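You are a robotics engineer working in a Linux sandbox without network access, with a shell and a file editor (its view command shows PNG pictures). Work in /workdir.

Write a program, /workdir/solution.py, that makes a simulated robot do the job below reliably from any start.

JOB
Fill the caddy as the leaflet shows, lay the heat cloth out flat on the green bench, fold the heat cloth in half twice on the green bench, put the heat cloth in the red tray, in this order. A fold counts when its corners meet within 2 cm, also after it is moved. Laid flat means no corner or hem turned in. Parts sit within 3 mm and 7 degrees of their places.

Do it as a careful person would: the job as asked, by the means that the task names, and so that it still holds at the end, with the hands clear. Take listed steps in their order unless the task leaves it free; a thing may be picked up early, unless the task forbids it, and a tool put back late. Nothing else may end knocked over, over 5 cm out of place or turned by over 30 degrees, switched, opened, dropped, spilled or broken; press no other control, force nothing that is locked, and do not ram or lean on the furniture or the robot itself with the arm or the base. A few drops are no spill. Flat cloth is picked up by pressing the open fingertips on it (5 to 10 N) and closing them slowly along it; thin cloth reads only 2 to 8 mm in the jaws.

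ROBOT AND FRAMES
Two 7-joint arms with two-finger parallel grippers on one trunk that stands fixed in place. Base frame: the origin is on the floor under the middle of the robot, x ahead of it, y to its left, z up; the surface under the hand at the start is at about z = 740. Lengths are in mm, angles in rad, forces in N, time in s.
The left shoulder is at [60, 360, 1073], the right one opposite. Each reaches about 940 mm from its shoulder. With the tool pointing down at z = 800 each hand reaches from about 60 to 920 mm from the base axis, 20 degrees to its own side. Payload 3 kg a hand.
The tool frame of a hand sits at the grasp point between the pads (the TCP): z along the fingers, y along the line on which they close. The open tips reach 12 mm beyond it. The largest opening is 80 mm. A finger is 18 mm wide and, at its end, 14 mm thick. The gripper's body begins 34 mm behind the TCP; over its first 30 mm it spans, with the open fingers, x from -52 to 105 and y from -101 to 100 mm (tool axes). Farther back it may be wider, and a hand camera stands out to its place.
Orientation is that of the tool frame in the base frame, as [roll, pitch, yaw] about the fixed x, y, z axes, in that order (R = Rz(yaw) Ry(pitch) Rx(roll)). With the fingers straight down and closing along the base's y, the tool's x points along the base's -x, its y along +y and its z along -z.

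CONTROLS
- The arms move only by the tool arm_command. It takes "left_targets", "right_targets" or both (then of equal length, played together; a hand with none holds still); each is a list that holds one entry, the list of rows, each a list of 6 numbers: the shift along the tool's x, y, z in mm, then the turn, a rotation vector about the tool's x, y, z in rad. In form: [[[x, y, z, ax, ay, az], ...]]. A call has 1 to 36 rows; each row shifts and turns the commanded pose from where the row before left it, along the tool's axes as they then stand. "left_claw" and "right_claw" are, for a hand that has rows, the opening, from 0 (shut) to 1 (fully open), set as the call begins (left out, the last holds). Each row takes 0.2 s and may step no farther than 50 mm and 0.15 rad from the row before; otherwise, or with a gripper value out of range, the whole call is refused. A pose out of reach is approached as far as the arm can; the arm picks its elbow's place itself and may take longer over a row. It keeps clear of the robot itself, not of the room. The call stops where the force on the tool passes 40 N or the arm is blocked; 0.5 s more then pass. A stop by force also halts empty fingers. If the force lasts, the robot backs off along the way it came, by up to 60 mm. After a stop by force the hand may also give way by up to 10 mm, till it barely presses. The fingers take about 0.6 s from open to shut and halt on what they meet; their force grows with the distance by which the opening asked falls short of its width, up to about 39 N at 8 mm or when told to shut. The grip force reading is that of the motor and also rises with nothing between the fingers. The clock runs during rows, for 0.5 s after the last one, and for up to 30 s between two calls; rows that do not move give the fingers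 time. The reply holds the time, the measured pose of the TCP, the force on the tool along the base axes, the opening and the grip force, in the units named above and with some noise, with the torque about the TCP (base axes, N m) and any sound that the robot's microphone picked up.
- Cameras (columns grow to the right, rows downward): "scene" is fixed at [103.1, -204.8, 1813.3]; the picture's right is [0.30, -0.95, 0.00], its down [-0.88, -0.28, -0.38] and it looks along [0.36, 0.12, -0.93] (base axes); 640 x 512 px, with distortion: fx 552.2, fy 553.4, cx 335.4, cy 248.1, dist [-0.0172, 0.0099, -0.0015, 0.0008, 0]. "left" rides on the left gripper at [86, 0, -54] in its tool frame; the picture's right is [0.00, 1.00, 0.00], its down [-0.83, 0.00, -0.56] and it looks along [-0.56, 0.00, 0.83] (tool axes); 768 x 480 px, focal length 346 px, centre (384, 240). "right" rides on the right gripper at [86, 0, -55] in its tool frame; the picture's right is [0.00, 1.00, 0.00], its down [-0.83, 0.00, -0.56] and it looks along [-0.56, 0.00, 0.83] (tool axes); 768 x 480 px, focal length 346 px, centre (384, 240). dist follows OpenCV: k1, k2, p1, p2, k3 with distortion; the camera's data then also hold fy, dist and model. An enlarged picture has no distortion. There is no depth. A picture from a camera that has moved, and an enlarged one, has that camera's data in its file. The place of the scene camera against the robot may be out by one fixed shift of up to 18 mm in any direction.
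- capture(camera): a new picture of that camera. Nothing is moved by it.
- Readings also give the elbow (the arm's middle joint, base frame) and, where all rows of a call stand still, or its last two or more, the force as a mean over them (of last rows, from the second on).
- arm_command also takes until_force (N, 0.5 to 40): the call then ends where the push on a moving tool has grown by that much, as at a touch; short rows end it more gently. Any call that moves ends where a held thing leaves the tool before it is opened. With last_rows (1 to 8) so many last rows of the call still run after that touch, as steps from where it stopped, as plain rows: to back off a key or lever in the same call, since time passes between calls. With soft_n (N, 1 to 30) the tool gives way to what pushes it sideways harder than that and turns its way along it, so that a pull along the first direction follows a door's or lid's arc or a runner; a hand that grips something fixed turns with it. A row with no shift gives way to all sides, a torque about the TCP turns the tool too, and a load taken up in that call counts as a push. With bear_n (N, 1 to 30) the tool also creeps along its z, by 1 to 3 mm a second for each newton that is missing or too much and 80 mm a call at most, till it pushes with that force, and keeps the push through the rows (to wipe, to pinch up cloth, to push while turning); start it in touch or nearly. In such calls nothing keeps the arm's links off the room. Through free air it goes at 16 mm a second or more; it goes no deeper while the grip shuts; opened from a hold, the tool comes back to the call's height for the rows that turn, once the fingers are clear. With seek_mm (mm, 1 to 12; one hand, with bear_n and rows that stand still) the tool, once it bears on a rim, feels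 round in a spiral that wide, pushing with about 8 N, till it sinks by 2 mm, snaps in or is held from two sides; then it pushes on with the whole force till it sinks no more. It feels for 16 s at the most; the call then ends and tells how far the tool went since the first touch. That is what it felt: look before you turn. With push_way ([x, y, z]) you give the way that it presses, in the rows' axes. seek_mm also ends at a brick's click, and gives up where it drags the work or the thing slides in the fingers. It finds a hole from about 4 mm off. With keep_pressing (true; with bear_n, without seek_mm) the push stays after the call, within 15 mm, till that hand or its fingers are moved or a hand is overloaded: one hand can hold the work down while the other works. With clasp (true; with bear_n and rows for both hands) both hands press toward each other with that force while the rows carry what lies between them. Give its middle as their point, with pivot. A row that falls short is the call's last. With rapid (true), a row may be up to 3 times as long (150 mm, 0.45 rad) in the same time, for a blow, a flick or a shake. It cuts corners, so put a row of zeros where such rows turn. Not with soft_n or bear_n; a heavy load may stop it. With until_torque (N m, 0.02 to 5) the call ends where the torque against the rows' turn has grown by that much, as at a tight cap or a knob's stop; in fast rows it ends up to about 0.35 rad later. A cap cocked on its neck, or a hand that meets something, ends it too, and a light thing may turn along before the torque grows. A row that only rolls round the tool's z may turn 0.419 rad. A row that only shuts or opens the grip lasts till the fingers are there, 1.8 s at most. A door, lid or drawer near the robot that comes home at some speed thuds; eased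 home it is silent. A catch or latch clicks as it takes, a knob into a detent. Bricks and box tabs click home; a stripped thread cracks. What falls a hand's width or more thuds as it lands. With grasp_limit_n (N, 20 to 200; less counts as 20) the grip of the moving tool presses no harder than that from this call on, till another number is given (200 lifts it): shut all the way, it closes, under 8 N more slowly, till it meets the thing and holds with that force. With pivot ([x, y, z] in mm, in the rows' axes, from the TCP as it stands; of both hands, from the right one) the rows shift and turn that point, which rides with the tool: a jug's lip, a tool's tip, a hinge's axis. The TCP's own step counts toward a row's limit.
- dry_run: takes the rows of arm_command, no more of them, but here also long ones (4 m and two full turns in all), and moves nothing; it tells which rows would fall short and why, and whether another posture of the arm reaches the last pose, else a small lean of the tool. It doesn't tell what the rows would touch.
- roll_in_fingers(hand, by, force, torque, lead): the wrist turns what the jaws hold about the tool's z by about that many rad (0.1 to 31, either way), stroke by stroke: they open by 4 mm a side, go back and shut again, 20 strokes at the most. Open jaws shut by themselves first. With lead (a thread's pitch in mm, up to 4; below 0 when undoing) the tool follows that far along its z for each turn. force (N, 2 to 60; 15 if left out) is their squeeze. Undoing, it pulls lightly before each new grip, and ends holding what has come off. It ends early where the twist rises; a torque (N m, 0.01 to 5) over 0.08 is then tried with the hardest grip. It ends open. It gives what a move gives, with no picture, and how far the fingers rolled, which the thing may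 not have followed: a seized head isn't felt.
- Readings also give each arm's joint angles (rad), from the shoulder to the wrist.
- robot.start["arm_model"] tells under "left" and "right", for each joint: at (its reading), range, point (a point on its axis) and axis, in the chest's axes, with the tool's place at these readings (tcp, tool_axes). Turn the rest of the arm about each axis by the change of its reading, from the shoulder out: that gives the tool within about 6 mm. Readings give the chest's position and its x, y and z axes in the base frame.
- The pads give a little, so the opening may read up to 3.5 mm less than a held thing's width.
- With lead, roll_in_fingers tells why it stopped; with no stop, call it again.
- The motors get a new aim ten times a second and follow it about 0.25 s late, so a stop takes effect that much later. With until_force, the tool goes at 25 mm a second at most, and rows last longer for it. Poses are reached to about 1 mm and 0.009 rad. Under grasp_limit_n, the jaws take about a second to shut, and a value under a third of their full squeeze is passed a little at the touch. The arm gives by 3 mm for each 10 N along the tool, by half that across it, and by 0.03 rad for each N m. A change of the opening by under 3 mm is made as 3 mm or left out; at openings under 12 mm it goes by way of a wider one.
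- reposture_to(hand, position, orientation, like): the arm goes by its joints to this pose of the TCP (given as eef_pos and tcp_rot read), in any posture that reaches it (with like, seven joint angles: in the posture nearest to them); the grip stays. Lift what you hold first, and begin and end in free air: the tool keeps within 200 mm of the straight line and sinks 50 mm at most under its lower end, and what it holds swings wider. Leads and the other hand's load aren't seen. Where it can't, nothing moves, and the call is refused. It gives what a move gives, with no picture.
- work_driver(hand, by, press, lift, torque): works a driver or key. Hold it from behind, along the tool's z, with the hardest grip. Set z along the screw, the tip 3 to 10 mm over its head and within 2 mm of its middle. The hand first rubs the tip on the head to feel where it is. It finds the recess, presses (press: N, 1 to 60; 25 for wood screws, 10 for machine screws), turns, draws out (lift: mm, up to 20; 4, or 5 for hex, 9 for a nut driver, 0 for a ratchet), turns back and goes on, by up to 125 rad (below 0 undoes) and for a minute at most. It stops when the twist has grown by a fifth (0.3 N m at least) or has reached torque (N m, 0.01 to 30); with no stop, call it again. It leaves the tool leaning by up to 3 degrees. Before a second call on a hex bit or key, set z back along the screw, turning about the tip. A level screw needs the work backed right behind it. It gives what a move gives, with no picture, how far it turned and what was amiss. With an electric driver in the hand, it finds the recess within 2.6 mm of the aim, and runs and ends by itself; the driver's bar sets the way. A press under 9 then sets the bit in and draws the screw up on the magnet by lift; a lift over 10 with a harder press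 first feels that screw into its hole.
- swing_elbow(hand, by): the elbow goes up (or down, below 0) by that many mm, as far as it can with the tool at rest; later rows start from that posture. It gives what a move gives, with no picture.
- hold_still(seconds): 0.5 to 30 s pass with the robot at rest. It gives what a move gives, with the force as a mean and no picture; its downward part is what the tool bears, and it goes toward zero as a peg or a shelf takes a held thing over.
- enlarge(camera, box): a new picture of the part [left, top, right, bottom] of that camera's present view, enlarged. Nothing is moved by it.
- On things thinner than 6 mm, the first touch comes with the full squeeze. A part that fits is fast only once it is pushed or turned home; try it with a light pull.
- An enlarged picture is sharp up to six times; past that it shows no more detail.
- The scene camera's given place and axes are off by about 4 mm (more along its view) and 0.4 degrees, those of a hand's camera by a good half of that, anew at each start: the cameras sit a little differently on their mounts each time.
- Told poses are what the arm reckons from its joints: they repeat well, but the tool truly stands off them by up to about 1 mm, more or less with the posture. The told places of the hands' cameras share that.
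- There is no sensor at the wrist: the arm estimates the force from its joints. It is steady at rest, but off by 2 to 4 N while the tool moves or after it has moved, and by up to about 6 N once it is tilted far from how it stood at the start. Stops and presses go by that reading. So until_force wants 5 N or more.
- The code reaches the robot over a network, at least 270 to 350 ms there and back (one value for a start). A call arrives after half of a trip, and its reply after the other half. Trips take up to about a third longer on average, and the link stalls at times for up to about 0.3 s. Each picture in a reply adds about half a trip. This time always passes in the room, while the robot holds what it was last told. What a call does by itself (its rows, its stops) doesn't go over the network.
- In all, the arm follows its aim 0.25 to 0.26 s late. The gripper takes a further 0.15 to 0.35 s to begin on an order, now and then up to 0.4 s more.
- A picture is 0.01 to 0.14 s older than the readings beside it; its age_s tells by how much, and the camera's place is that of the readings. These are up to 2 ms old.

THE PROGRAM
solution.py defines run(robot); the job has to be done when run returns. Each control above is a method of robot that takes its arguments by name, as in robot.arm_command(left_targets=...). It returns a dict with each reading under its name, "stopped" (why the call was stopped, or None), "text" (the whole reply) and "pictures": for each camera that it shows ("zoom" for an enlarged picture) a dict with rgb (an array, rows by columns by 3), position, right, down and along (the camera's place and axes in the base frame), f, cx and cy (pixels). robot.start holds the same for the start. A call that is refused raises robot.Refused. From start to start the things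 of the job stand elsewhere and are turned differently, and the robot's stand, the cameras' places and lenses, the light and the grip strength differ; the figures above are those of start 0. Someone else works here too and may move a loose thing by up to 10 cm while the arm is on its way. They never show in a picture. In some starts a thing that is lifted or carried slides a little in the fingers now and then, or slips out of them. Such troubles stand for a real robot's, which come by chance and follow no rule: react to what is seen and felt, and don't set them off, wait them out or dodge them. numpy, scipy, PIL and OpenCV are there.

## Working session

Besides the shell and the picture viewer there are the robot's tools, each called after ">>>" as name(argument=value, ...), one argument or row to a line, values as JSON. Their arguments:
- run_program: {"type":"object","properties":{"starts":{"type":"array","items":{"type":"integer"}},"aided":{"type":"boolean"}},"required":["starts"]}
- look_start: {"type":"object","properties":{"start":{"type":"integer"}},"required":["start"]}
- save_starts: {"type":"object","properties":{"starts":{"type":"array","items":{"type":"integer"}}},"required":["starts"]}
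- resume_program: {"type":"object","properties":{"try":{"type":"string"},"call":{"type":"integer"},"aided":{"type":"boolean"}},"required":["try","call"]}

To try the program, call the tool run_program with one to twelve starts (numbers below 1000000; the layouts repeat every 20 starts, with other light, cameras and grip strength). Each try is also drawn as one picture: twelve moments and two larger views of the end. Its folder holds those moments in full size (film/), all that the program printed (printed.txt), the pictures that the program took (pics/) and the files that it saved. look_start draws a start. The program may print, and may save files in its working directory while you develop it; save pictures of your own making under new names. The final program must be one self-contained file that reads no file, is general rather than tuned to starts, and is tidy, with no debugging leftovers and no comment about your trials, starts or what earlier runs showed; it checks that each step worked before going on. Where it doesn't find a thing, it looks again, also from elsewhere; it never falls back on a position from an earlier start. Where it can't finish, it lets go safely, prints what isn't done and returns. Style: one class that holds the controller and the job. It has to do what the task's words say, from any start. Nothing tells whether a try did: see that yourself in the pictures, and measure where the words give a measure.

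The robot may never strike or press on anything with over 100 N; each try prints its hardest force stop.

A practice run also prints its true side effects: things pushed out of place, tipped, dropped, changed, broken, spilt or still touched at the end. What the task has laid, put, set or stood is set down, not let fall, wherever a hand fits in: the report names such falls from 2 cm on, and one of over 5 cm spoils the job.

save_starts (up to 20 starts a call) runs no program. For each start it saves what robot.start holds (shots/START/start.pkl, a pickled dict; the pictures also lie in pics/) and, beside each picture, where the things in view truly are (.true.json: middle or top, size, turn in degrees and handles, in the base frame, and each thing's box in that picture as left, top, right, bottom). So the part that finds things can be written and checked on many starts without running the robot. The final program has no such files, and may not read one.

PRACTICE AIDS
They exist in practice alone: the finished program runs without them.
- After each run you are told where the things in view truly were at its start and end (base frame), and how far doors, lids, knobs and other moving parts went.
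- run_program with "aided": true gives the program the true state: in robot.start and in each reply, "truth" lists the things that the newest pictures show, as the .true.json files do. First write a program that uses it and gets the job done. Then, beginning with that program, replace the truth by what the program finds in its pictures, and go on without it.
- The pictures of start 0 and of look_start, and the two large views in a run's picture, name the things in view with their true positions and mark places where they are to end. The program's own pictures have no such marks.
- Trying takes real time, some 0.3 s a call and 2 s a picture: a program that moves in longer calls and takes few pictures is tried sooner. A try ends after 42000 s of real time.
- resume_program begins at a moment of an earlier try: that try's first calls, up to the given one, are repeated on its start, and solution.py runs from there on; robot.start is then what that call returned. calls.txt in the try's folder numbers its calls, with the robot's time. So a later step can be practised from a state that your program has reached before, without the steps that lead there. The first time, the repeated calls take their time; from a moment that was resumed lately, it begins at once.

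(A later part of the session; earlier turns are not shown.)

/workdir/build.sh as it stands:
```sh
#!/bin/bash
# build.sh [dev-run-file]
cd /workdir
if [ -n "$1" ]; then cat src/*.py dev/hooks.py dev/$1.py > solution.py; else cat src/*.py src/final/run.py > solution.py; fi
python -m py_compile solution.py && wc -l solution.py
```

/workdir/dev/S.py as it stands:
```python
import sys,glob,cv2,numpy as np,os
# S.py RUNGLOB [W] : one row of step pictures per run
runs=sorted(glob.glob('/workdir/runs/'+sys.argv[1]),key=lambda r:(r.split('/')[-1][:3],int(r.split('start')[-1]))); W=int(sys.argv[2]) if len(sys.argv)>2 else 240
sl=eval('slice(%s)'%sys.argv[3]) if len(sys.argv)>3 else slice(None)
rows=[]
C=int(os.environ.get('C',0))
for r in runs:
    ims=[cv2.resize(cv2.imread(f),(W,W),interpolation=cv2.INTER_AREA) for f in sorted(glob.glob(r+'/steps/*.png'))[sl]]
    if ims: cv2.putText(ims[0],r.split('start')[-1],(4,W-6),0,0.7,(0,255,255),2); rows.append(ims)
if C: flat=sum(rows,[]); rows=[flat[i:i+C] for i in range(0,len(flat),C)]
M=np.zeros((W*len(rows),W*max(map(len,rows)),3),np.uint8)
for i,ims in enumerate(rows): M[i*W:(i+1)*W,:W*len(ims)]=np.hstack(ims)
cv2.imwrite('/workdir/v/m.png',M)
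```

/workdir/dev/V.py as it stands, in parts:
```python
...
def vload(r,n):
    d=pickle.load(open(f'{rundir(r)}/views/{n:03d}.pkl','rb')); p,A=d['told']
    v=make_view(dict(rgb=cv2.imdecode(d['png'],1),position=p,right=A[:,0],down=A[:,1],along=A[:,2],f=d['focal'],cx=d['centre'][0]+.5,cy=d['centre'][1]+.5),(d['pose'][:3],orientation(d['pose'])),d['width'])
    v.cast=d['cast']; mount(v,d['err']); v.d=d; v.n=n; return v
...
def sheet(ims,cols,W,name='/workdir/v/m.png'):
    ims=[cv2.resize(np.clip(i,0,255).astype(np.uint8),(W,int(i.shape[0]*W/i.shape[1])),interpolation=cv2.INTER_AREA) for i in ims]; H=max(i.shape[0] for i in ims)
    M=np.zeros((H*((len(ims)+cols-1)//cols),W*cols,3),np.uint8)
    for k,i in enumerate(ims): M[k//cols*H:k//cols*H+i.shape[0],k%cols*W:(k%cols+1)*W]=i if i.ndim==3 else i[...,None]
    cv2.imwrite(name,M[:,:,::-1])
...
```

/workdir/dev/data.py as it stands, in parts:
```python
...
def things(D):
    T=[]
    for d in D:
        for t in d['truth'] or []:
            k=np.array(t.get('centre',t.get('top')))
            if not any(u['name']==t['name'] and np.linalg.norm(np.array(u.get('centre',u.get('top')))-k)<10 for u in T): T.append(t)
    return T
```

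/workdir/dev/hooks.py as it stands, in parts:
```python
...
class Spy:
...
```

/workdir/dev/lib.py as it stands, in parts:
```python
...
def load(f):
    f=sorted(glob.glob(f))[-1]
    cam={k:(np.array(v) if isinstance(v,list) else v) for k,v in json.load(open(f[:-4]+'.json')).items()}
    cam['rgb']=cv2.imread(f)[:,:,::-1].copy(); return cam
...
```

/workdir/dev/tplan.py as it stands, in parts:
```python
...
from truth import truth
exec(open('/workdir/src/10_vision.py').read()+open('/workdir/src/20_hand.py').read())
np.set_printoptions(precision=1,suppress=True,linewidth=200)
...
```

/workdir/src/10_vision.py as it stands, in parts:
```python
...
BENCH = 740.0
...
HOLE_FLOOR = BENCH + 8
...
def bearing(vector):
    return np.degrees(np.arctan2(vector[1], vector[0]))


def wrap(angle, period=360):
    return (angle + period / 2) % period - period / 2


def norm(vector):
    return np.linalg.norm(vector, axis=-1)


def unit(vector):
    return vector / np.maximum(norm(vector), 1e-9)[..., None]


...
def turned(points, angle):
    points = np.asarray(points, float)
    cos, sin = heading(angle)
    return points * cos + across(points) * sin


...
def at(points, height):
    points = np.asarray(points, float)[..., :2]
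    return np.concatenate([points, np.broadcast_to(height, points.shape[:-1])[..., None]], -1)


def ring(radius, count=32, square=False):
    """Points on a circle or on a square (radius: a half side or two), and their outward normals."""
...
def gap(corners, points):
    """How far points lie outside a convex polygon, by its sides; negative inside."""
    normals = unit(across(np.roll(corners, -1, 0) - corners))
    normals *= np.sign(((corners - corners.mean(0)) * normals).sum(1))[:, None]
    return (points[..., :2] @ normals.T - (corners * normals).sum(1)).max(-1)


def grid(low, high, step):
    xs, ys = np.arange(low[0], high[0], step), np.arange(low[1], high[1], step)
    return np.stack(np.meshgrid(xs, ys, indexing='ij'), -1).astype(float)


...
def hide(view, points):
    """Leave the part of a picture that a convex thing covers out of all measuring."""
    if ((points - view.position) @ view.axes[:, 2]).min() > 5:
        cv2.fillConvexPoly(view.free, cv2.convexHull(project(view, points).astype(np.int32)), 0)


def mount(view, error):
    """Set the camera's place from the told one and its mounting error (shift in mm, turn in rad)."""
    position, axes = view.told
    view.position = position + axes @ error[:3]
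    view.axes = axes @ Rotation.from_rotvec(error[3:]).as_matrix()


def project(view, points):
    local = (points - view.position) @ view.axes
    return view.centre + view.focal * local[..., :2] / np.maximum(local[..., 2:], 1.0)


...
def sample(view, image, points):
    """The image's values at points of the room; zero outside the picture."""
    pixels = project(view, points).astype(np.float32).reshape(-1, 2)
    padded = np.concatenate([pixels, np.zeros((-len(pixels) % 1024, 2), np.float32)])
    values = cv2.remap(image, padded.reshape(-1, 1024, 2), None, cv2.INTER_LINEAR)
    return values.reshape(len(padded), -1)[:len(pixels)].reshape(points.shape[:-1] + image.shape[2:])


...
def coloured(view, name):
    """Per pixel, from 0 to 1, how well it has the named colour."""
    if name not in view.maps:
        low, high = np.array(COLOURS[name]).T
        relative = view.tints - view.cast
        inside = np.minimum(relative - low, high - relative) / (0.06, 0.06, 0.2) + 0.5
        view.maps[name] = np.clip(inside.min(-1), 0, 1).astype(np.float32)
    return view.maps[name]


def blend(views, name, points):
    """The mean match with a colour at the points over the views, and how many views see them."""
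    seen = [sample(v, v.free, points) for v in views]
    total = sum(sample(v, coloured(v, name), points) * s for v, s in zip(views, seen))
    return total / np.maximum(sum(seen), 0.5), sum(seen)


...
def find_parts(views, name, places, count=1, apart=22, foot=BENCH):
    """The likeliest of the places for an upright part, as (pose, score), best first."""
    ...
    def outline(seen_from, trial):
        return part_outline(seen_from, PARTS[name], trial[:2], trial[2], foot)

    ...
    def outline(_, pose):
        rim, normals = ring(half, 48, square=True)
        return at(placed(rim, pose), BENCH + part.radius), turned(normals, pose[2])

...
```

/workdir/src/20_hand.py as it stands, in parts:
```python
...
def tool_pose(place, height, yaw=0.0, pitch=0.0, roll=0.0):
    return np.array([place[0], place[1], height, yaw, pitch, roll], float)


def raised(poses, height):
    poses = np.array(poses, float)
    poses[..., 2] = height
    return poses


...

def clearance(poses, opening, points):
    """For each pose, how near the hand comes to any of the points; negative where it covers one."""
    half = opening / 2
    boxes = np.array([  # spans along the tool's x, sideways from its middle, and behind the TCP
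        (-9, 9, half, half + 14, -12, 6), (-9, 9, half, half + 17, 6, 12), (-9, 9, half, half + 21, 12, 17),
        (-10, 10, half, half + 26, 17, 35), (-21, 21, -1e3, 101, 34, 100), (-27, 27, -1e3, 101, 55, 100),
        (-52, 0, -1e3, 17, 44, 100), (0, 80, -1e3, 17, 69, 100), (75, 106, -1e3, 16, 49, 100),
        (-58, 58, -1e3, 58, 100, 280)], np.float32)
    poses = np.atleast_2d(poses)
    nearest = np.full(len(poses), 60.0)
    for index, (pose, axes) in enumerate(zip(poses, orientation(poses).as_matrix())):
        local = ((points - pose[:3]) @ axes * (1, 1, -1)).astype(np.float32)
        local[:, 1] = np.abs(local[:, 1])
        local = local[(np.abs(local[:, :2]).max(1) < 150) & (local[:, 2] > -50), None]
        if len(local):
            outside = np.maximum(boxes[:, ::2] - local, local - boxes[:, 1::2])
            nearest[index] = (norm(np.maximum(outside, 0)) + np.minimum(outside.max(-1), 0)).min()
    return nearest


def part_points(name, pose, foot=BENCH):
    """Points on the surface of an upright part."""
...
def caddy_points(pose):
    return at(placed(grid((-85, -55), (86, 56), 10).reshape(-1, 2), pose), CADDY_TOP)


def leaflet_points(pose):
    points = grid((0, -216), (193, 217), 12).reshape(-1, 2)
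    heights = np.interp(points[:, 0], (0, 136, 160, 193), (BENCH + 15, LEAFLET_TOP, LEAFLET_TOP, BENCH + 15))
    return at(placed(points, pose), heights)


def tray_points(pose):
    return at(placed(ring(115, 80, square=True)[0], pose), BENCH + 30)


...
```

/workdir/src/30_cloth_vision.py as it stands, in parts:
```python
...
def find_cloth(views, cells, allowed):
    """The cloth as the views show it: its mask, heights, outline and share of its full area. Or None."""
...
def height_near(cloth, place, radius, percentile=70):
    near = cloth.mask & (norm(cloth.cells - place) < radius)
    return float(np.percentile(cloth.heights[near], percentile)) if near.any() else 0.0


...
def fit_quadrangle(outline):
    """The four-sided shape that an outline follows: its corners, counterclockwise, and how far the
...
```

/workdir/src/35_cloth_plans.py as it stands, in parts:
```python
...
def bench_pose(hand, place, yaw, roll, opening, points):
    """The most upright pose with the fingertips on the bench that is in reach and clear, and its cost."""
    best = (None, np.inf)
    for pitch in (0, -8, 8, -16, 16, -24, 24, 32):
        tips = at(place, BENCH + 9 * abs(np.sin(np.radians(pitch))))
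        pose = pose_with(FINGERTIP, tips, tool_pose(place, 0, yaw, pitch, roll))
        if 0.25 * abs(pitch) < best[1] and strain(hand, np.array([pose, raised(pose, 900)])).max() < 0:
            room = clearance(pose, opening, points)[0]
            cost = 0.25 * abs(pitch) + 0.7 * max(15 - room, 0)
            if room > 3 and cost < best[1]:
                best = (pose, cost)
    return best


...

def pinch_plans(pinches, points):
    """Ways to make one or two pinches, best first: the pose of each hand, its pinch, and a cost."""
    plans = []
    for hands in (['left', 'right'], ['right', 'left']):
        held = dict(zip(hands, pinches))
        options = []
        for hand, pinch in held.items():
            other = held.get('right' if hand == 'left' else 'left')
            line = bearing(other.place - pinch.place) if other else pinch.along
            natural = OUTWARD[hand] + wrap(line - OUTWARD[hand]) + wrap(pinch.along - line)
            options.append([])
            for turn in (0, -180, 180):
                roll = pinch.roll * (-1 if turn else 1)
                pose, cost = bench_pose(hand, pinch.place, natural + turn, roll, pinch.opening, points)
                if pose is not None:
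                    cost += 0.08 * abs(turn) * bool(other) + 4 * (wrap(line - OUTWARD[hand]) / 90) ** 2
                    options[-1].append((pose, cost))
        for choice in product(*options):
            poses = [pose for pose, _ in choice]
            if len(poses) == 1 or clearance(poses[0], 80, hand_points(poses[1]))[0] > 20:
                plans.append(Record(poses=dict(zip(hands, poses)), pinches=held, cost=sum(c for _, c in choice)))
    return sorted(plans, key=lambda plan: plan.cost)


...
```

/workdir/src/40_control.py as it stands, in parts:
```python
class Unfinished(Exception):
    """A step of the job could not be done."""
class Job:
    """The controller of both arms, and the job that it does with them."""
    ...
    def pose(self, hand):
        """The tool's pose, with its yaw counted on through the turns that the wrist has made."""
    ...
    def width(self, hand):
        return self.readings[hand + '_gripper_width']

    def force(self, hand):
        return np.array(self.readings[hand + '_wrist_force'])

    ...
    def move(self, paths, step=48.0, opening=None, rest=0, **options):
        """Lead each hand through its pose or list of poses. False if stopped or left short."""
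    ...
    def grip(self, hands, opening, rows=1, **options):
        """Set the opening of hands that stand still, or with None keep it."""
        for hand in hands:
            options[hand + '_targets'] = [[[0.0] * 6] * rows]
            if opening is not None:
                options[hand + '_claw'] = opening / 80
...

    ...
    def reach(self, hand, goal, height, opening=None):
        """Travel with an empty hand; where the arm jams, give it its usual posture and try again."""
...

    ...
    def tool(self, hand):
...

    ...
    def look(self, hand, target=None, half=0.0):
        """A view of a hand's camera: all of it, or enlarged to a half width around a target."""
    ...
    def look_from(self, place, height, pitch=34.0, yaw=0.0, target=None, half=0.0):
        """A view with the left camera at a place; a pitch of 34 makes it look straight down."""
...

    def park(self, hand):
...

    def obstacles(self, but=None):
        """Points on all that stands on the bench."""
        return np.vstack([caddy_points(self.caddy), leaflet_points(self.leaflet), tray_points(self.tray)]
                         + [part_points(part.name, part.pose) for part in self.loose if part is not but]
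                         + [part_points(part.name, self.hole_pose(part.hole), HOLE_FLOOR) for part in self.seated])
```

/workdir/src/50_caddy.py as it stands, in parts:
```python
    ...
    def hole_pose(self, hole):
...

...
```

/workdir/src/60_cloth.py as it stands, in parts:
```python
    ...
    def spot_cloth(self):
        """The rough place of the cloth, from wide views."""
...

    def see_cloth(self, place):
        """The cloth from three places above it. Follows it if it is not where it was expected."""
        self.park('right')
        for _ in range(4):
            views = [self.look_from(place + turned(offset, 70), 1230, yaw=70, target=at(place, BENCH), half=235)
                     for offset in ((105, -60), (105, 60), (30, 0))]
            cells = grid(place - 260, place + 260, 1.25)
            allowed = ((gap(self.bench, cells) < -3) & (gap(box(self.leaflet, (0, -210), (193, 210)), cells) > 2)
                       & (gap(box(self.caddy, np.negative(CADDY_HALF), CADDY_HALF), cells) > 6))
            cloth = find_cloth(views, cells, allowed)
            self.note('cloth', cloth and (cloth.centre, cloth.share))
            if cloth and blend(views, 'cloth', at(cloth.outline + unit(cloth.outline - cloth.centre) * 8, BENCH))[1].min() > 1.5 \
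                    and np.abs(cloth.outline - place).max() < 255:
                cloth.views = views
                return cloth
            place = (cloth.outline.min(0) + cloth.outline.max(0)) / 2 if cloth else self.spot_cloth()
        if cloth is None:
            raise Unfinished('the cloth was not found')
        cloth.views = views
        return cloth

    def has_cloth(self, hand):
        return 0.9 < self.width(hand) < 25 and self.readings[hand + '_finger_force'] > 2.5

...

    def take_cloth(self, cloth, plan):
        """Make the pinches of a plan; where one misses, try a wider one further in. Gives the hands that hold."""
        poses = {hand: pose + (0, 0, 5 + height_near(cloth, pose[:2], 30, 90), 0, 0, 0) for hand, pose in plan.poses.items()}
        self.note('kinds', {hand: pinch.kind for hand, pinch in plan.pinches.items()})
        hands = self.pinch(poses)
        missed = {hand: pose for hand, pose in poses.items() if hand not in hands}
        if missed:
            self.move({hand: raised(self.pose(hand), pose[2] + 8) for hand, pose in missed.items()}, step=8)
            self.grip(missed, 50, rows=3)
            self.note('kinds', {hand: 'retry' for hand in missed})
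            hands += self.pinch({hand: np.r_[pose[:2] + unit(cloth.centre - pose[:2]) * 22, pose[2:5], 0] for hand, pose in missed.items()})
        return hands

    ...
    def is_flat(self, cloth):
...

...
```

```bash
cd /workdir && python dev/S.py '036_start1[01][0278]' 250; for n in 107 108 111 106; do echo == $n; sed -n '/CADDY DONE/,$p' runs/036_start$n/log.txt | grep -E "move|STOP|STEP|laid|taut|lay|square|reset" | cut -c1-260 | sed 's/\[\[.*\]\]//'; done
```

```text
== 107
[268] square [ 490. -130.    0.] 23.6
[299] STEP 1  {'right': (([ 502., -243.,  752.,   51.,    0.,    0.]), 57), 'left': (([ 576.,  -64.,  752., -154.,    0.,    0.]), 72)}
[354] STEP 2  {'right': (([ 519., -237.,  752.,  105.,    0.,    0.]), 36), 'left': (([ 573.,  -43.,  752., -128.,    0.,    0.]), 69)}
[409] STEP 3  {'right': (([ 495., -243.,  752.,  103.,    0.,   -3.]), 36), 'left': (([560., -30., 752., -98.,   0.,   0.]), 62)}
[462] STEP 4  {'right': (([ 580., -216.,  752.,   55.,    0.,    3.]), 44), 'left': (([546., -26., 752., -78.,   0.,   0.]), 60)}
[517] STEP 5  {'right': (([ 531., -238.,  752.,  114.,    0.,    0.]), 36), 'left': (([ 415.,  -67.,  752., -121.,    0.,    3.]), 44)}
[546] move (['left hand out of reach, approached as far as the arm can: row 4 (row 4: the arm would meet the other arm; short by 12.0 mm and 0.07 rad)'], [('left', ([422., -68., 932., -95.,   0.,   1.]), ([ 490.,  -47., 1120.,  -90.,    0.,    0.])), ('right',
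[567] taut 393.4 [(1.7, ([ 1.6, -7.2,  0.7])), (2.4, ([-1.3,  7.2,  0.1]))]
[567] lay -1 147 380
[575] laid [1.7, 2.4]
[580] move (['right hand out of reach, approached as far as the arm can: row 2 (row 2: joint 4 at its end (1 is at the shoulder); short by 8.0 mm and 0.0 rad)', "stopped in row 2 (right hand): the arm was blocked (arm near the robot's body); the commanded pose
[641] STEP 6  {'right': (([ 345., -304.,  752.,   34.,    0.,    0.]), 70), 'left': (([ 553., -147.,  752.,  -94.,    0.,   -3.]), 44)}
[688] STEP 7  None
[688] UNFINISHED the cloth could not be laid flat
== 108
[290] square [530.  30.   0.] 35.0
[318] STEP 1  {'right': (([606., -93., 752., 112.,   0.,   0.]), 36), 'left': (([ 659.,   89.,  752., -123.,    0.,    0.]), 69)}
[344] taut 244.91 [(1.7, ([ 0.8, -0.7, -0.4])), (2.1, ([ 1.2,  0. , -1.9]))]
[344] lay 1 147 380
[353] laid [0.0, 2.1]
[387] STEP 2  {'right': (([ 450., -101.,  752.,   99.,    0.,    0.]), 36), 'left': (([411., 166., 752., -86.,   0.,   0.]), 36)}
[415] taut 300.5 [(1.7, ([-0.6, -3.7, -0.2])), (2.7, ([ 0.9,  2.3, -0.1]))]
[415] lay -1 147 380
[423] laid [1.7, 2.7]
[459] STEP 3  {'right': (([ 638., -157.,  753.,  130.,   -8.,    0.]), 62), 'left': (([ 671.,  136.,  752., -143.,    0.,    0.]), 57)}
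[485] taut 263.1 [(2.7, ([-1.4, -3.3,  0.8])), (5.2, ([ 2. ,  4.7, -2.4]))]
[485] lay 1 147 380
[493] laid [2.7, 5.2]
[529] STEP 4  {'left': (([ 687.,  175.,  753., -168.,    8.,    0.]), 36), 'right': (([394., 150., 752.,   4.,   0.,  -2.]), 36)}
[556] taut 285.0 [(1.9, ([ 1. , -3.1, -1.2])), (2.3, ([ 0.2,  3.7, -0.9]))]
[556] lay -1 147 380
[563] move (['stopped in row 12 (right hand): the force on the tool passed its limit at 97 N (the readings are from after the stop); the commanded pose is now the measured one'], [('left', ([409., 170., 779., -90.,   0.,  -0.]), ([393., 170., 765., -90.,   0.,
[581] laid one left 1.7
[610] STEP 5  {'right': (([514., -35., 752.,  -1.,   0.,   3.]), 44), 'left': (([ 691.,  157.,  752., -191.,    0.,    0.]), 68)}
[666] STEP 6  {'right': (([520., -37., 752.,   3.,   0.,   3.]), 44), 'left': (([ 684.,  143.,  752., -197.,    0.,    0.]), 66)}
[689] move (['right hand out of reach, approached as far as the arm can: row 3 (row 3: the arm would meet the other arm; short by 33.0 mm and 0.0 rad)'], [('right', ([525., -17., 967.,   3.,  -0.,   0.]), ([ 400., -480., 1080.,   20.,    0.,    0.]))])
[690] move (['right hand out of reach, approached as far as the arm can: row 1 (row 1: the arm would meet the other arm; short by 41.0 mm and 0.0 rad)'], [('right', ([525., -17., 967.,   3.,  -0.,  -0.]), ([ 525.,  -17., 1090.,    3.,   -0.,    0.]))])
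[693] reset_posture 
[711] STEP 7  None
[711] UNFINISHED the cloth could not be laid flat
== 111
[258] square [520. -20.   0.] 33.0
[288] STEP 1  {'right': (([ 595., -164.,  752.,  117.,    0.,   -3.]), 36), 'left': (([ 470.,    9.,  752., -110.,    0.,    3.]), 44)}
[341] STEP 2  {'right': (([ 604., -157.,  752.,   81.,    0.,    0.]), 67), 'left': (([ 473.,   20.,  752., -110.,    0.,    3.]), 44)}
[374] taut 398.4 [(1.6, ([-0.2, -6.8, -1.2])), (2.2, ([ 1.1,  3.5, -0.6]))]
[374] lay -1 147 380
[382] laid [1.6, 2.2]
[416] STEP 3  {'right': (([ 378., -188.,  752.,  102.,    0.,    0.]), 49), 'left': (([ 584.,   24.,  752., -181.,    0.,    0.]), 60)}
[424] STOP stopped in row 2 (right hand): the force on the tool passed its limit at 62 N (the readings are from after the stop); the commanded pose is now the measured one
[471] STEP 4  {'right': (([ 385., -193.,  752.,   94.,    0.,    0.]), 53), 'left': (([ 587.,   27.,  752., -138.,    0.,   -2.]), 36)}
[494] taut 307.5 [(1.4, ([-1. , -5.9,  1.6])), (1.9, ([ 0.6,  3.3, -0.1]))]
[494] lay 1 147 380
[502] laid [1.5, 1.9]
[516] move (['left hand out of reach, approached as far as the arm can: row 12 (row 12: joint 1 at its end (1 is at the shoulder); short by 6.0 mm and 0.122 rad)'], [('left', ([ 657.,  121., 1083.,  -41.,   21.,    0.]), ([ 627.,   95., 1136.,   70.,   34.,   
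[522] reset_posture 
[545] STEP 5  {'left': (([ 661.,  109.,  752., -176.,    0.,    0.]), 36), 'right': (([362.,  95., 752.,   4.,   0.,  -3.]), 36)}
[599] STEP 6  {'right': (([ 706., -165.,  752.,  141.,    0.,    0.]), 60), 'left': (([651., 117., 755., -78.,  24.,   0.]), 36)}
[626] taut 296.3 [(2.3, ([ 0.6, -6. ,  0.6])), (2.6, ([1.1, 4.2, 0.7]))]
[626] lay 1 147 380
[634] laid [2.3, 2.6]
[656] STEP 7  None
[656] UNFINISHED the cloth could not be laid flat
== 106
[272] square [480. -80.   0.] 30.0
[302] STEP 1  {'right': (([ 619., -164.,  752.,  110.,    0.,    0.]), 36), 'left': (([678.,  48., 754., -74.,  16.,  -3.]), 36)}
[304] move (['stopped in row 4 (left hand): the force on the tool passed its limit at 40 N (the readings are from after the stop); the commanded pose is now the measured one'], [('right', ([ 618., -164.,  837.,  110.,    0.,   -0.]), ([ 619., -164.,  763.,  11
[353] STEP 2  {'right': (([ 607., -171.,  752.,   61.,    0.,    0.]), 59), 'left': (([689.,  54., 755., -83.,  24.,   0.]), 36)}
[364] move (['stopped in row 4 (left hand): the held thing left the tool; the commanded pose is now the measured one'], [('left', ([688.,  57., 826., -83.,  23.,   0.]), ([689.,  57., 860., -83.,  24.,  -0.])), ('right', ([ 607., -172.,  826.,   62.,   -0.,   
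[383] laid one right 2.6
[417] STEP 3  {'right': (([ 431., -170.,  752.,  139.,    0.,   -3.]), 44), 'left': (([350.,  -2., 752., -31.,   0.,   0.]), 56)}
[428] move (['left hand out of reach, approached as far as the arm can: row 1 (row 1: the arm would meet the other arm; short by 12.0 mm and 0.0 rad)'], [('left', ([351.,  -2., 777., -31.,   0.,   0.]), ([368., -16., 769., -31.,   0.,   0.]))])
[464] STEP 4  {'right': (([ 566., -109.,  752.,  110.,    0.,    3.]), 44), 'left': (([353.,  -1., 752., -29.,   0.,   0.]), 56)}
[517] STEP 5  {'right': (([ 641., -241.,  752.,  118.,    0.,    0.]), 42), 'left': (([468.,  -7., 752., -37.,   0.,  -3.]), 44)}
[571] STEP 6  {'right': (([ 644., -238.,  752.,  132.,    0.,    0.]), 39), 'left': (([471.,  -6., 752., -39.,   0.,  -3.]), 44)}
[611] STEP 7  None
[611] UNFINISHED the cloth could not be laid flat
```

View /workdir/v/m.png

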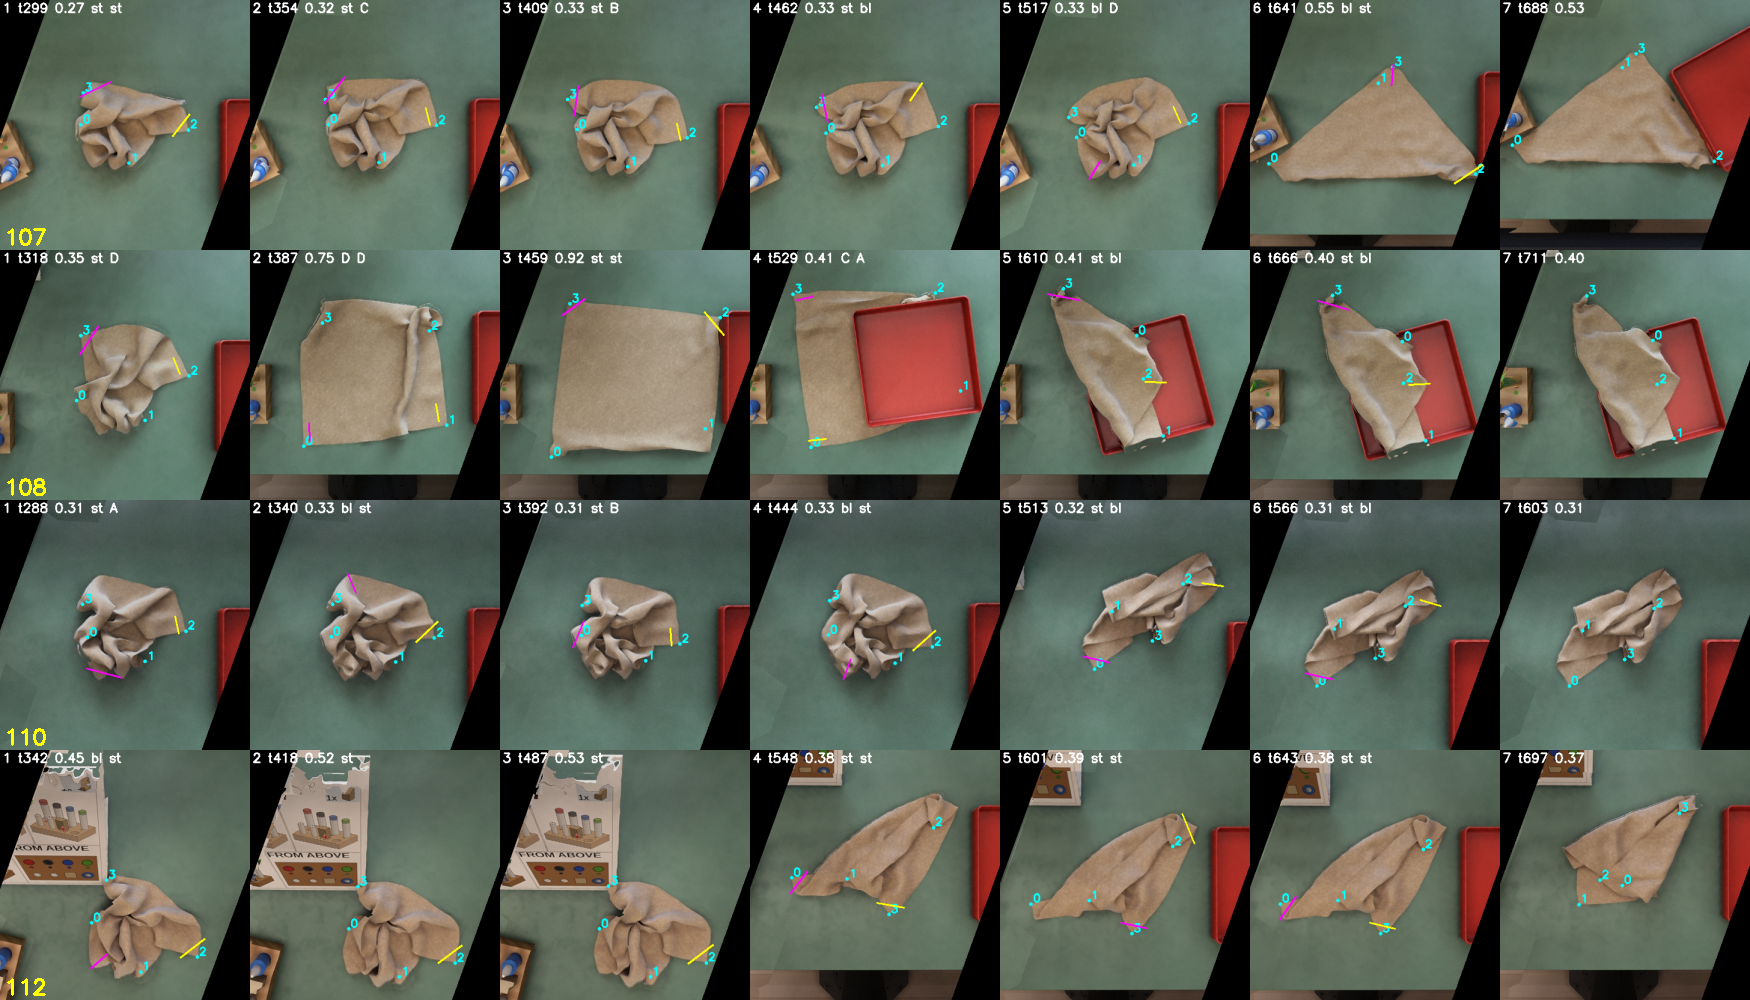

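```bash
cd /workdir && cut -c1-250 runs/036_start102/log.txt | sed -n '1,60p' | grep -v "depth\|caddy \[" | tail -42; echo ======; cut -c1-250 runs/036_start109/log.txt | grep -v "depth\|caddy \[" | head -50
```

```text
[188] fit candle [591.6  499.58   0.  ] 0.82
[213] fit block [505.75  32.44  23.38] 0.39
[217] fit block [510.59  33.53  22.95] 0.41
[247] lying block [713.52  39.66  92.71] 0.42
[251] lying block [579.39  93.04  75.36] 0.49
[251] righting namespace(pick=([ 578.14,   88.24,  757.  , -104.64,   48.  ,    0.  ]), foot=([585.66, 117.04, 752.8 ]), upright=True, pitch=-42, cost=-20.0)
[277] lying block [521.44  -0.65 148.62] 0.24
[282] lying block [839.33 198.05  -8.46] 0.27
[288] fit block [516.46  44.54  65.03] 0.3
[292] fit block [505.84  27.01  74.67] 0.38
[323] lying block [606.18 111.51 168.93] 0.52
[323] righting namespace(pick=([ 611.04,  110.56,  757.  , -191.07,  -27.  ,    0.  ]), foot=([581.84, 116.27, 752.8 ]), upright=True, pitch=63, cost=-20.0)
[348] lying block [697.44  72.8   94.41] 0.29
[351] lying block [695.98  85.31   6.16] 0.5
[351] righting namespace(pick=([ 700.91,   85.85,  757.  , -173.84,  -14.  ,    0.  ]), foot=([700.91,  85.85, 740.  ]), upright=False, pitch=-14, cost=-12.0)
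[375] lying block [709.38  73.28  95.15] 0.59
[375] righting namespace(pick=([709.82,  68.34, 757.  , -84.85, -27.  ,   0.  ]), foot=([709.82,  68.34, 740.  ]), upright=False, pitch=-27, cost=-12.0)
[394] lying block [709.37  73.14  93.41] 0.59
[394] righting namespace(pick=([709.66,  68.19, 757.  , -86.59, -27.  ,   0.  ]), foot=([709.66,  68.19, 740.  ]), upright=False, pitch=-27, cost=-12.0)
[414] lying block [541.44 122.68 118.31] 0.39
[420] fit block [525.41   2.22  65.23] 0.38
[423] fit block [509.54  20.69  28.81] 0.36
[452] lying block [710.55  73.51  92.68] 0.62
[452] righting namespace(pick=([710.79,  68.56, 757.  , -87.32, -27.  ,   0.  ]), foot=([710.79,  68.56, 740.  ]), upright=False, pitch=-27, cost=-12.0)
[471] lying block [710.84  73.65  90.6 ] 0.61
[471] righting namespace(pick=([710.9 ,  68.69, 757.  , -89.4 , -27.  ,   0.  ]), foot=([710.9 ,  68.69, 740.  ]), upright=False, pitch=-27, cost=-12.0)
[490] lying block [710.83  76.29  93.32] 0.61
[490] righting namespace(pick=([711.12,  71.34, 757.  , -86.68, -27.  ,   0.  ]), foot=([711.12,  71.34, 740.  ]), upright=False, pitch=-27, cost=-12.0)
[510] lying block [689.91  76.47  89.5 ] 0.4
[514] lying block [607.29 125.88   5.92] 0.41
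[520] fit block [525.33   1.49  65.01] 0.43
[524] fit block [525.02   1.26  16.42] 0.39
[553] lying block [712.39  75.81  90.02] 0.62
[553] righting namespace(pick=([712.39,  70.85, 757.  , -89.98, -27.  ,   0.  ]), foot=([712.39,  70.85, 740.  ]), upright=False, pitch=-27, cost=-12.0)
[572] lying block [714.17  77.15  90.22] 0.64
[572] righting namespace(pick=([714.19,  72.19, 757.  , -89.78, -27.  ,   0.  ]), foot=([714.19,  72.19, 740.  ]), upright=False, pitch=-27, cost=-12.0)
[592] lying block [715.41  77.37  89.56] 0.6
[592] righting namespace(pick=([715.37,  72.41, 757.  , -90.44, -27.  ,   0.  ]), foot=([715.37,  72.41, 740.  ]), upright=False, pitch=-27, cost=-12.0)
[612] lying block [691.42  78.07  88.68] 0.43
[616] lying block [558.34 114.71  59.06] 0.39
[622] fit block [506.47  36.24  75.45] 0.39
[626] fit block [509.6   39.91  37.33] 0.45
======
[54] fit red [731.07 390.39   0.  ] 0.94
[77] fit black [756.12 118.84   0.  ] 0.86
[101] fit blue [644.5  191.33   0.  ] 0.66
[125] fit green [741.92 432.42  -0.  ] 0.93
[132] move (['stopped in row 6 (left hand): the held thing left the tool; the commanded pose is now the measured one'], [('left', ([ 742.,  432.,  960., -110.,    0.,   -0.]), ([ 522.,  476.,  980., -109.,    0.,   -0.]))])
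[164] lying green [770.11 373.19 298.35] 0.71
[167] lying green [770.19 373.4  298.36] 0.72
[170] lying green [770.3  373.19 298.33] 0.72
[174] lying green [770.37 373.16 298.48] 0.7
[177] lying green [770.15 373.09 298.32] 0.73
[180] lying green [770.33 373.08 298.4 ] 0.72
[184] lying green [770.01 373.01 298.47] 0.72
[187] lying green [770.26 373.16 298.27] 0.71
[190] lying green [770.01 373.3  298.35] 0.73
[222] lying green [770.38 373.11 298.39] 0.71
[225] lying green [770.38 373.14 298.42] 0.72
[228] lying green [770.05 373.15 298.37] 0.72
[232] lying green [770.06 373.1  298.49] 0.71
[235] lying green [770.16 373.3  298.42] 0.71
[238] lying green [770.21 373.24 298.39] 0.72
[242] lying green [770.25 373.29 298.3 ] 0.71
[245] lying green [770.3  373.33 298.37] 0.7
[248] lying green [770.13 373.1  298.35] 0.72
[282] lying green [770.09 373.25 298.4 ] 0.71
[286] lying green [770.26 372.99 298.39] 0.71
[289] lying green [770.12 373.13 298.37] 0.73
[293] lying green [770.55 373.28 298.44] 0.71
[296] lying green [770.17 373.25 298.36] 0.72
[299] lying green [770.29 373.26 298.41] 0.72
[303] lying green [770.13 373.08 298.42] 0.71
[307] lying green [770.04 373.15 298.39] 0.72
[310] lying green [770.04 373.19 298.33] 0.72
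[343] lying green [770.07 373.18 298.5 ] 0.72
[346] lying green [770.31 373.27 298.34] 0.72
[349] lying green [770.23 373.21 298.36] 0.73
[353] lying green [770.32 373.18 298.43] 0.72
[356] lying green [770.38 373.06 298.36] 0.73
[360] lying green [770.43 373.05 298.37] 0.72
[363] lying green [770.13 373.26 298.42] 0.72
[367] lying green [770.21 373.22 298.4 ] 0.71
[370] lying green [770.22 373.09 298.33] 0.72
[401] lying green [770.26 373.05 298.43] 0.72
[404] lying green [770.38 373.19 298.29] 0.72
[407] lying green [770.19 373.14 298.38] 0.73
[411] lying green [770.13 373.13 298.34] 0.71
[414] lying green [770.13 373.18 298.37] 0.72
[417] lying green [770.25 373.23 298.43] 0.72
[420] lying green [770.11 373.22 298.53] 0.72
[424] lying green [770.29 373.16 298.35] 0.72
[427] lying green [770.23 373.17 298.31] 0.72
```

```bash
cd /workdir && cat > /tmp/a.py <<'EOF'
exec(open('/workdir/dev/V.py').read().split("if __name__")[0])
r='036_start102'; V=[vload(r,n) for n in range(1,7)]; last=vload(r,12)
for v in V: v.cast=last.cast; mount(v,last.d['err'])
p=np.array([506,127.]); ims=[]
for v in V:
    c=project(v,at(p,770)).astype(int); im=cv2.copyMakeBorder(v.rgb,60,60,60,60,0)[c[1]:c[1]+120,c[0]:c[0]+120]
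    if im.size: ims.append(cv2.resize(im*1.3,(360,360),interpolation=cv2.INTER_CUBIC))
sheet(ims,6,280)
cells=grid((400,-100),(800,300),2.5).reshape(-1,2)
print(find_parts(V,'block',cells,6))
print(find_parts(V,'block',cells[norm(cells-p)<10],1,4), blend(V,'cloth',at(p+ring(26.8,12)[0],790))[0])
print([sample(v,v.tints-v.cast,at(p,789.6)) for v in V])
EOF
python /tmp/a.py; grep find_loose runs/036_start102/log.txt | cut -c1-400 | head -3
```

```text
[(array([507.5,  35. ,  60. ]), 0.32388940357015655), (array([632.5,  85. ,  10. ]), 0.250861541362967), (array([507.5,  60. ,  50. ]), 0.24462505067855753), (array([612.5, -85. ,  70. ]), 0.24438500428393553), (array([640. , 292.5,  30. ]), 0.23075391795033298), (array([767.5, 230. ,  20. ]), 0.22582269476188369)]
[(array([507.5, 117.5,  40. ]), 0.14491511407750665)] [0.33 0.   0.14 0.43 0.17 0.   0.   0.   0.02 0.6  0.59 0.35]
[array([0.13, 0.22, 0.63], dtype=float32), array([0.13, 0.22, 0.63], dtype=float32), array([0.13, 0.22, 0.63], dtype=float32), array([0.13, 0.22, 0.63], dtype=float32), array([0.13, 0.22, 0.63], dtype=float32), array([0.13, 0.22, 0.63], dtype=float32)]
```

View /workdir/v/m.png

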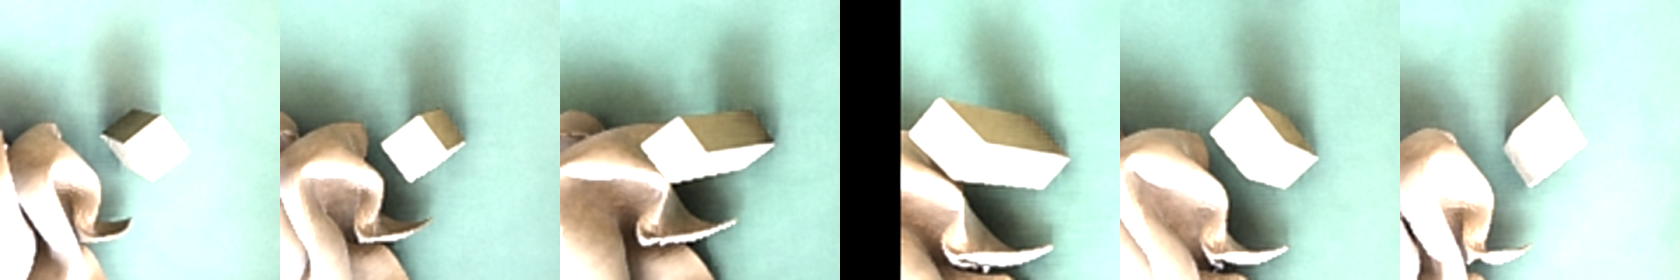

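```bash
cd /workdir && python - <<'EOF'
def edit(p, *pairs):
    p='/workdir/src/'+p; s=open(p).read()
    for a,b in pairs:
        assert s.count(a)==1,(p,a,s.count(a)); s=s.replace(a,b)
    open(p,'w').write(s)
open('/workdir/dev/ed.py','w').write('''def edit(p, *pairs):
    p='/workdir/'+(p if '/' in p else 'src/'+p); s=open(p).read()
    for a,b in pairs:
        assert s.count(a)==1,(p,a,s.count(a)); s=s.replace(a,b)
    open(p,'w').write(s)
def between(p, a, b, new):
    p='/workdir/'+(p if '/' in p else 'src/'+p); s=open(p).read(); i=s.index(a); j=s.index(b,i+1) if b else len(s)
    open(p,'w').write(s[:i]+new+s[j:])
''')
edit('10_vision.py',('''        view.maps[name] = np.clip(inside.min(-1), 0, 1).astype(np.float32)
''','''        glare = (view.rgb[..., :2].min(-1) > 249) * (name in ('block', 'candle', 'cloth', 'paper'))
        view.maps[name] = np.clip(inside.min(-1), glare, 1).astype(np.float32)
'''))
edit('20_hand.py',('''def clearance(poses, opening, points):
    """For each pose, how near the hand comes to any of the points; negative where it covers one."""
    half = opening / 2
''','''def clearance(poses, opening, points, closing=False):
    """For each pose, how near the hand comes to any of the points; negative where it covers one."""
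    half, inner = opening / 2, -1e3 if closing else opening / 2
'''),('''        (-9, 9, half, half + 14, -12, 6), (-9, 9, half, half + 17, 6, 12), (-9, 9, half, half + 21, 12, 17),
        (-10, 10, half, half + 26, 17, 35),''','''        (-9, 9, inner, half + 14, -12, 6), (-9, 9, inner, half + 17, 6, 12), (-9, 9, inner, half + 21, 12, 17),
        (-10, 10, inner, half + 26, 17, 35),'''))
edit('35_cloth_plans.py',("room = clearance(pose, opening, points)[0]\n","room = clearance(pose, opening, points, closing=True)[0]\n"),("if room > 3 and cost","if room > 5 and cost"))
EOF
python - <<'EOF'
exec(open('/workdir/dev/ed.py').read())
between('60_cloth.py',"    def see_cloth","    def has_cloth",'''    def see_cloth(self, place):
        """The cloth from three places above it. Follows it if it is not where it was expected."""
        self.park('right')
        for _ in range(4):
            views = [self.look_from(place + turned(offset, 70), 1230, yaw=70, target=at(place, BENCH), half=235)
                     for offset in ((105, -60), (105, 60), (30, 0))]
            for view, thing in product(views, self.things()):
                hide(view, thing)
            cells = grid(place - 260, place + 260, 1.25)
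            cloth = find_cloth(views, cells, gap(self.bench, cells) < -3)
            self.note('cloth', cloth and (cloth.centre, cloth.share))
            if cloth:
                cloth.views = views
                if (np.abs(turned(cloth.outline - place, -70)).max(0) < (228, 300)).all() and np.abs(cloth.outline - place).max() < 255:
                    break
            place = (cloth.outline.min(0) + cloth.outline.max(0)) / 2 if cloth else self.spot_cloth()
        if cloth is None:
            raise Unfinished('the cloth was not found')
        return cloth

''')
between('40_control.py',"    def obstacles",None,'''    def things(self, but=None):
        """Points on each thing that rises high above the bench."""
        return ([caddy_points(self.caddy), leaflet_points(self.leaflet)]
                + [part_points(part.name, part.pose) for part in self.loose if part is not but]
                + [part_points(part.name, self.hole_pose(part.hole), HOLE_FLOOR) for part in self.seated])

    def obstacles(self, but=None):
        return np.vstack(self.things(but) + [tray_points(self.tray)])
''')
between('60_cloth.py',"    def pinch","    def take_cloth",'''    def press(self, hands, force):
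        """Let hands sink till each bears on what is under it."""
        for _ in range(8):
            before = {hand: self.pose(hand)[2] for hand in hands}
            self.grip(hands, None, rows=4, bear_n=force)
            if all(self.force(hand)[2] > force - 2.5 or before[hand] - self.pose(hand)[2] < 1 for hand in hands):
                break

    def pinch(self, poses, press=7):
        """Press the open fingertips on the cloth and close them. Gives the hands that then hold it."""
        if not self.move(poses, step=15):
            return []
        self.press(poses, press)
        self.note('pressed', [(h, self.pose(h)[2].round(1), self.force(h), self.tool(h)[1].inv().apply(self.readings[h + '_wrist_torque'])) for h in poses])
        self.grip(poses, 0, rows=2, bear_n=press)
        if self.readings['stopped']:
            self.note('STOP', self.readings['stopped'])
            self.grip(poses, 0, rows=2)
        self.note('pinch', [(h, self.pose(h)[2].round(1), self.width(h), self.readings[h + '_finger_force']) for h in poses])
        return [hand for hand in poses if self.has_cloth(hand)]

''')
edit('60_cloth.py',("(0, 0, 5 + height_near(cloth, pose[:2], 30, 90), 0, 0, 0)","(0, 0, 4 + 0.6 * height_near(cloth, pose[:2], 25), 0, 0, 0)"))
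EOF
python /tmp/a.py | head -2; grep -n "t=\|^1[3-7][0-9] " runs/035_start0/calls.txt | sed -n '20,48p' | tr '\n' ';'; grep -n pressed runs/036_start101/log.txt | head -3 | cut -c1-200
```

```text
[(array([507.5, 130. ,  40. ]), 0.6404134892198486), (array([507.5,  35. ,  60. ]), 0.2776392330309271), (array([510. ,  72.5,   0. ]), 0.2568438039275162), (array([640. , 292.5,  30. ]), 0.23075391795033298), (array([612.5, -87.5,  80. ]), 0.2095135589486132), (array([770. , 227.5,   0. ]), 0.2093043504933814)]
[(array([507.5, 130. ,  40. ]), 0.7623799605890595)] [0.33 0.   0.44 0.43 0.17 0.   0.   0.   0.02 0.6  0.65 0.46]
149:149 267.4 s capture;150:150 270.0 s arm_command;151:151 270.3 s capture;152:152 274.0 s arm_command;153:153 274.3 s enlarge;154:154 276.5 s arm_command;155:155 276.9 s enlarge;156:156 279.1 s arm_command;157:157 279.4 s enlarge;158:158 281.2 s dry_run;159:159 287.7 s arm_command;160:160 288.0 s dry_run;161:161 291.6 s arm_command;162:162 292.0 s dry_run;163:163 294.1 s arm_command;164:164 295.5 s arm_command;165:165 298.0 s arm_command;166:166 299.5 s arm_command;167:167 301.3 s arm_command;168:168 305.7 s arm_command;169:169 309.9 s arm_command;170:170 313.3 s arm_command;171:171 316.7 s arm_command;172:172 317.9 s arm_command;173:173 320.1 s arm_command;174:174 321.5 s arm_command;175:175 323.6 s arm_command;176:176 328.2 s arm_command;177:177 334.9 s arm_command;31:[270] pressed [('right', (768.4), ([0.6, 0.3, 1.6]), ([ 0.01,  0.13, -0.2 ])), ('left', (812.5), ([ 1. , -1.3,  2. ]), ([-0.02, -0.14, -0.09]))]
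34:[281] pressed [('left', (813.1), ([ 2.1, -0.4,  2.5]), ([ 0.03,  0.04, -0.03]))]
44:[349] pressed [('right', (755.5), ([-1.7, -0.5,  1.7]), ([0.06, 0.03, 0.04])), ('left', (758.9), ([-0.3, -0.2,  1.1]), ([-0.26, -0.16, -0.07]))]
```

```bash
cd /workdir && python - <<'EOF'
exec(open('/workdir/dev/ed.py').read())
edit('60_cloth.py',("self.force(hand)[2] > force - 2.5 or before[hand] - self.pose(hand)[2] < 1 for","self.force(hand)[2] > force - 1.5 or before[hand] - self.pose(hand)[2] < 1.5 for"))
EOF
cat >> dev/hooks.py <<'EOF'
def restore(robot, src):
    job = Job(Spy(robot)); n = os.getcwd().split('start')[-1]
    vars(job).update(pickle.load(open(f'/workdir/runs/{src}_start{n}/state.pkl', 'rb'))); job.nv = job.ns = 0
    return job
def guarded(job, f):
    try: f(job)
    except Unfinished as e: job.note('UNFINISHED', e)
    except Exception: job.note(traceback.format_exc()); print('CRASH')
    job.note('end')
def corners_now(job):
    job.robot.capture(camera='left')
    t = [t for t in job.robot.last_truth if 'own_corners' in t]
    return np.array(t[0]['own_corners']) if t else None
EOF
cat > dev/run_rub.py <<'EOF'
def body(job):
    job.square = np.array([480., -120, 20]); place = job.square[:2]
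    for k in range(4):
        cloth = job.see_cloth(place); job.show(cloth, None); job.is_flat(cloth)
        corners, short, dents = fit_quadrangle(cloth.outline); i = short.argmax()
        if short[i] < 6: break
        inward = unit(corners.mean(0) - corners[i]); crease = cloth.outline[norm(cloth.outline - corners[i]).argmin()]
        start = crease + inward * 10
        pose = tool_pose(start, 760, wrap(bearing(inward), 180) - 0)
        job.reach('left', raised(pose, 850), 950, 0); job.move({'left': pose}, step=15); job.press(['left'], 5)
        job.note('down', job.pose('left'), job.force('left'), corners_now(job)[3])
        for j in range(3):
            job.move({'left': job.pose('left') + np.r_[inward * 15, 0, 0, 0, 0]}, step=4, bear_n=5)
            job.note('rub', job.pose('left'), job.force('left'), corners_now(job)[3]); job.look('left', at(job.pose('left'), BENCH), 70)
        job.move({'left': raised(job.pose('left'), 800)}, step=8); job.look('left', at(start, BENCH), 70)
        job.move({'left': raised(job.pose('left'), 900)}, step=22)
def run(robot): guarded(restore(robot, '035'), body)
EOF
./build.sh run_rub
```

```text
1668 solution.py
```

>>> resume_program(
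  try="035_start0",
  call=176,
  aided=true,
)

```text
start 0: the program ran to its end; ended at 462 s after 93 calls; force stops 0; side effects: none; picture: runs/037_start0/film.png
truly, at the start (base frame, mm): wooden caddy middle [434.0, 250.0, 757.0], turned 25.0 degrees; green stringer tube middle [587.0, 342.0, 797.0], turned -82.0 degrees; red stringer tube middle [608.0, 216.0, 797.0], turned -75.0 degrees; blue stringer tube middle [428.0, 53.0, 797.0], turned -102.0 degrees; black stringer tube middle [591.0, 126.0, 797.0], turned -124.0 degrees; short candle middle [283.0, 350.0, 779.0], turned -97.0 degrees; short candle middle [257.0, 141.0, 779.0], turned -62.0 degrees; candle block middle [532.0, 37.0, 765.0], turned -132.0 degrees; glue bottle middle [347.0, -111.0, 784.0], turned 85.0 degrees; heat cloth middle [491.0, -115.0, 759.0], its own corners [[451.0, -11.0, 741.0], [424.0, -156.0, 753.0], [492.0, -268.0, 753.0], [606.0, -71.0, 741.0]], 37% lying open; green bench top [570.0, -107.0, 740.0], turned 90.0 degrees; kit tray top [440.0, -485.0, 744.0], turned -90.0 degrees; red tray middle [440.0, -485.0, 755.0], turned -90.0 degrees; leaflet middle [771.0, 85.0, 873.0], turned -80.0 degrees
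truly, at the end (base frame, mm): wooden caddy middle [433.0, 248.0, 757.0], turned 25.0 degrees; candle block middle [463.0, 232.0, 773.0], turned -154.0 degrees; glue bottle middle [499.0, 249.0, 792.0], turned 88.0 degrees; heat cloth middle [456.0, -117.0, 745.0], its own corners [[251.0, 8.0, 741.0], [366.0, -304.0, 741.0], [673.0, -204.0, 741.0], [481.0, -82.0, 741.0]], 76% lying open; green bench top [570.0, -107.0, 740.0], turned 90.0 degrees; kit tray top [440.0, -485.0, 744.0], turned -90.0 degrees; red tray middle [440.0, -485.0, 755.0], turned -90.0 degrees; leaflet middle [771.0, 85.0, 873.0], turned -80.0 degrees
```

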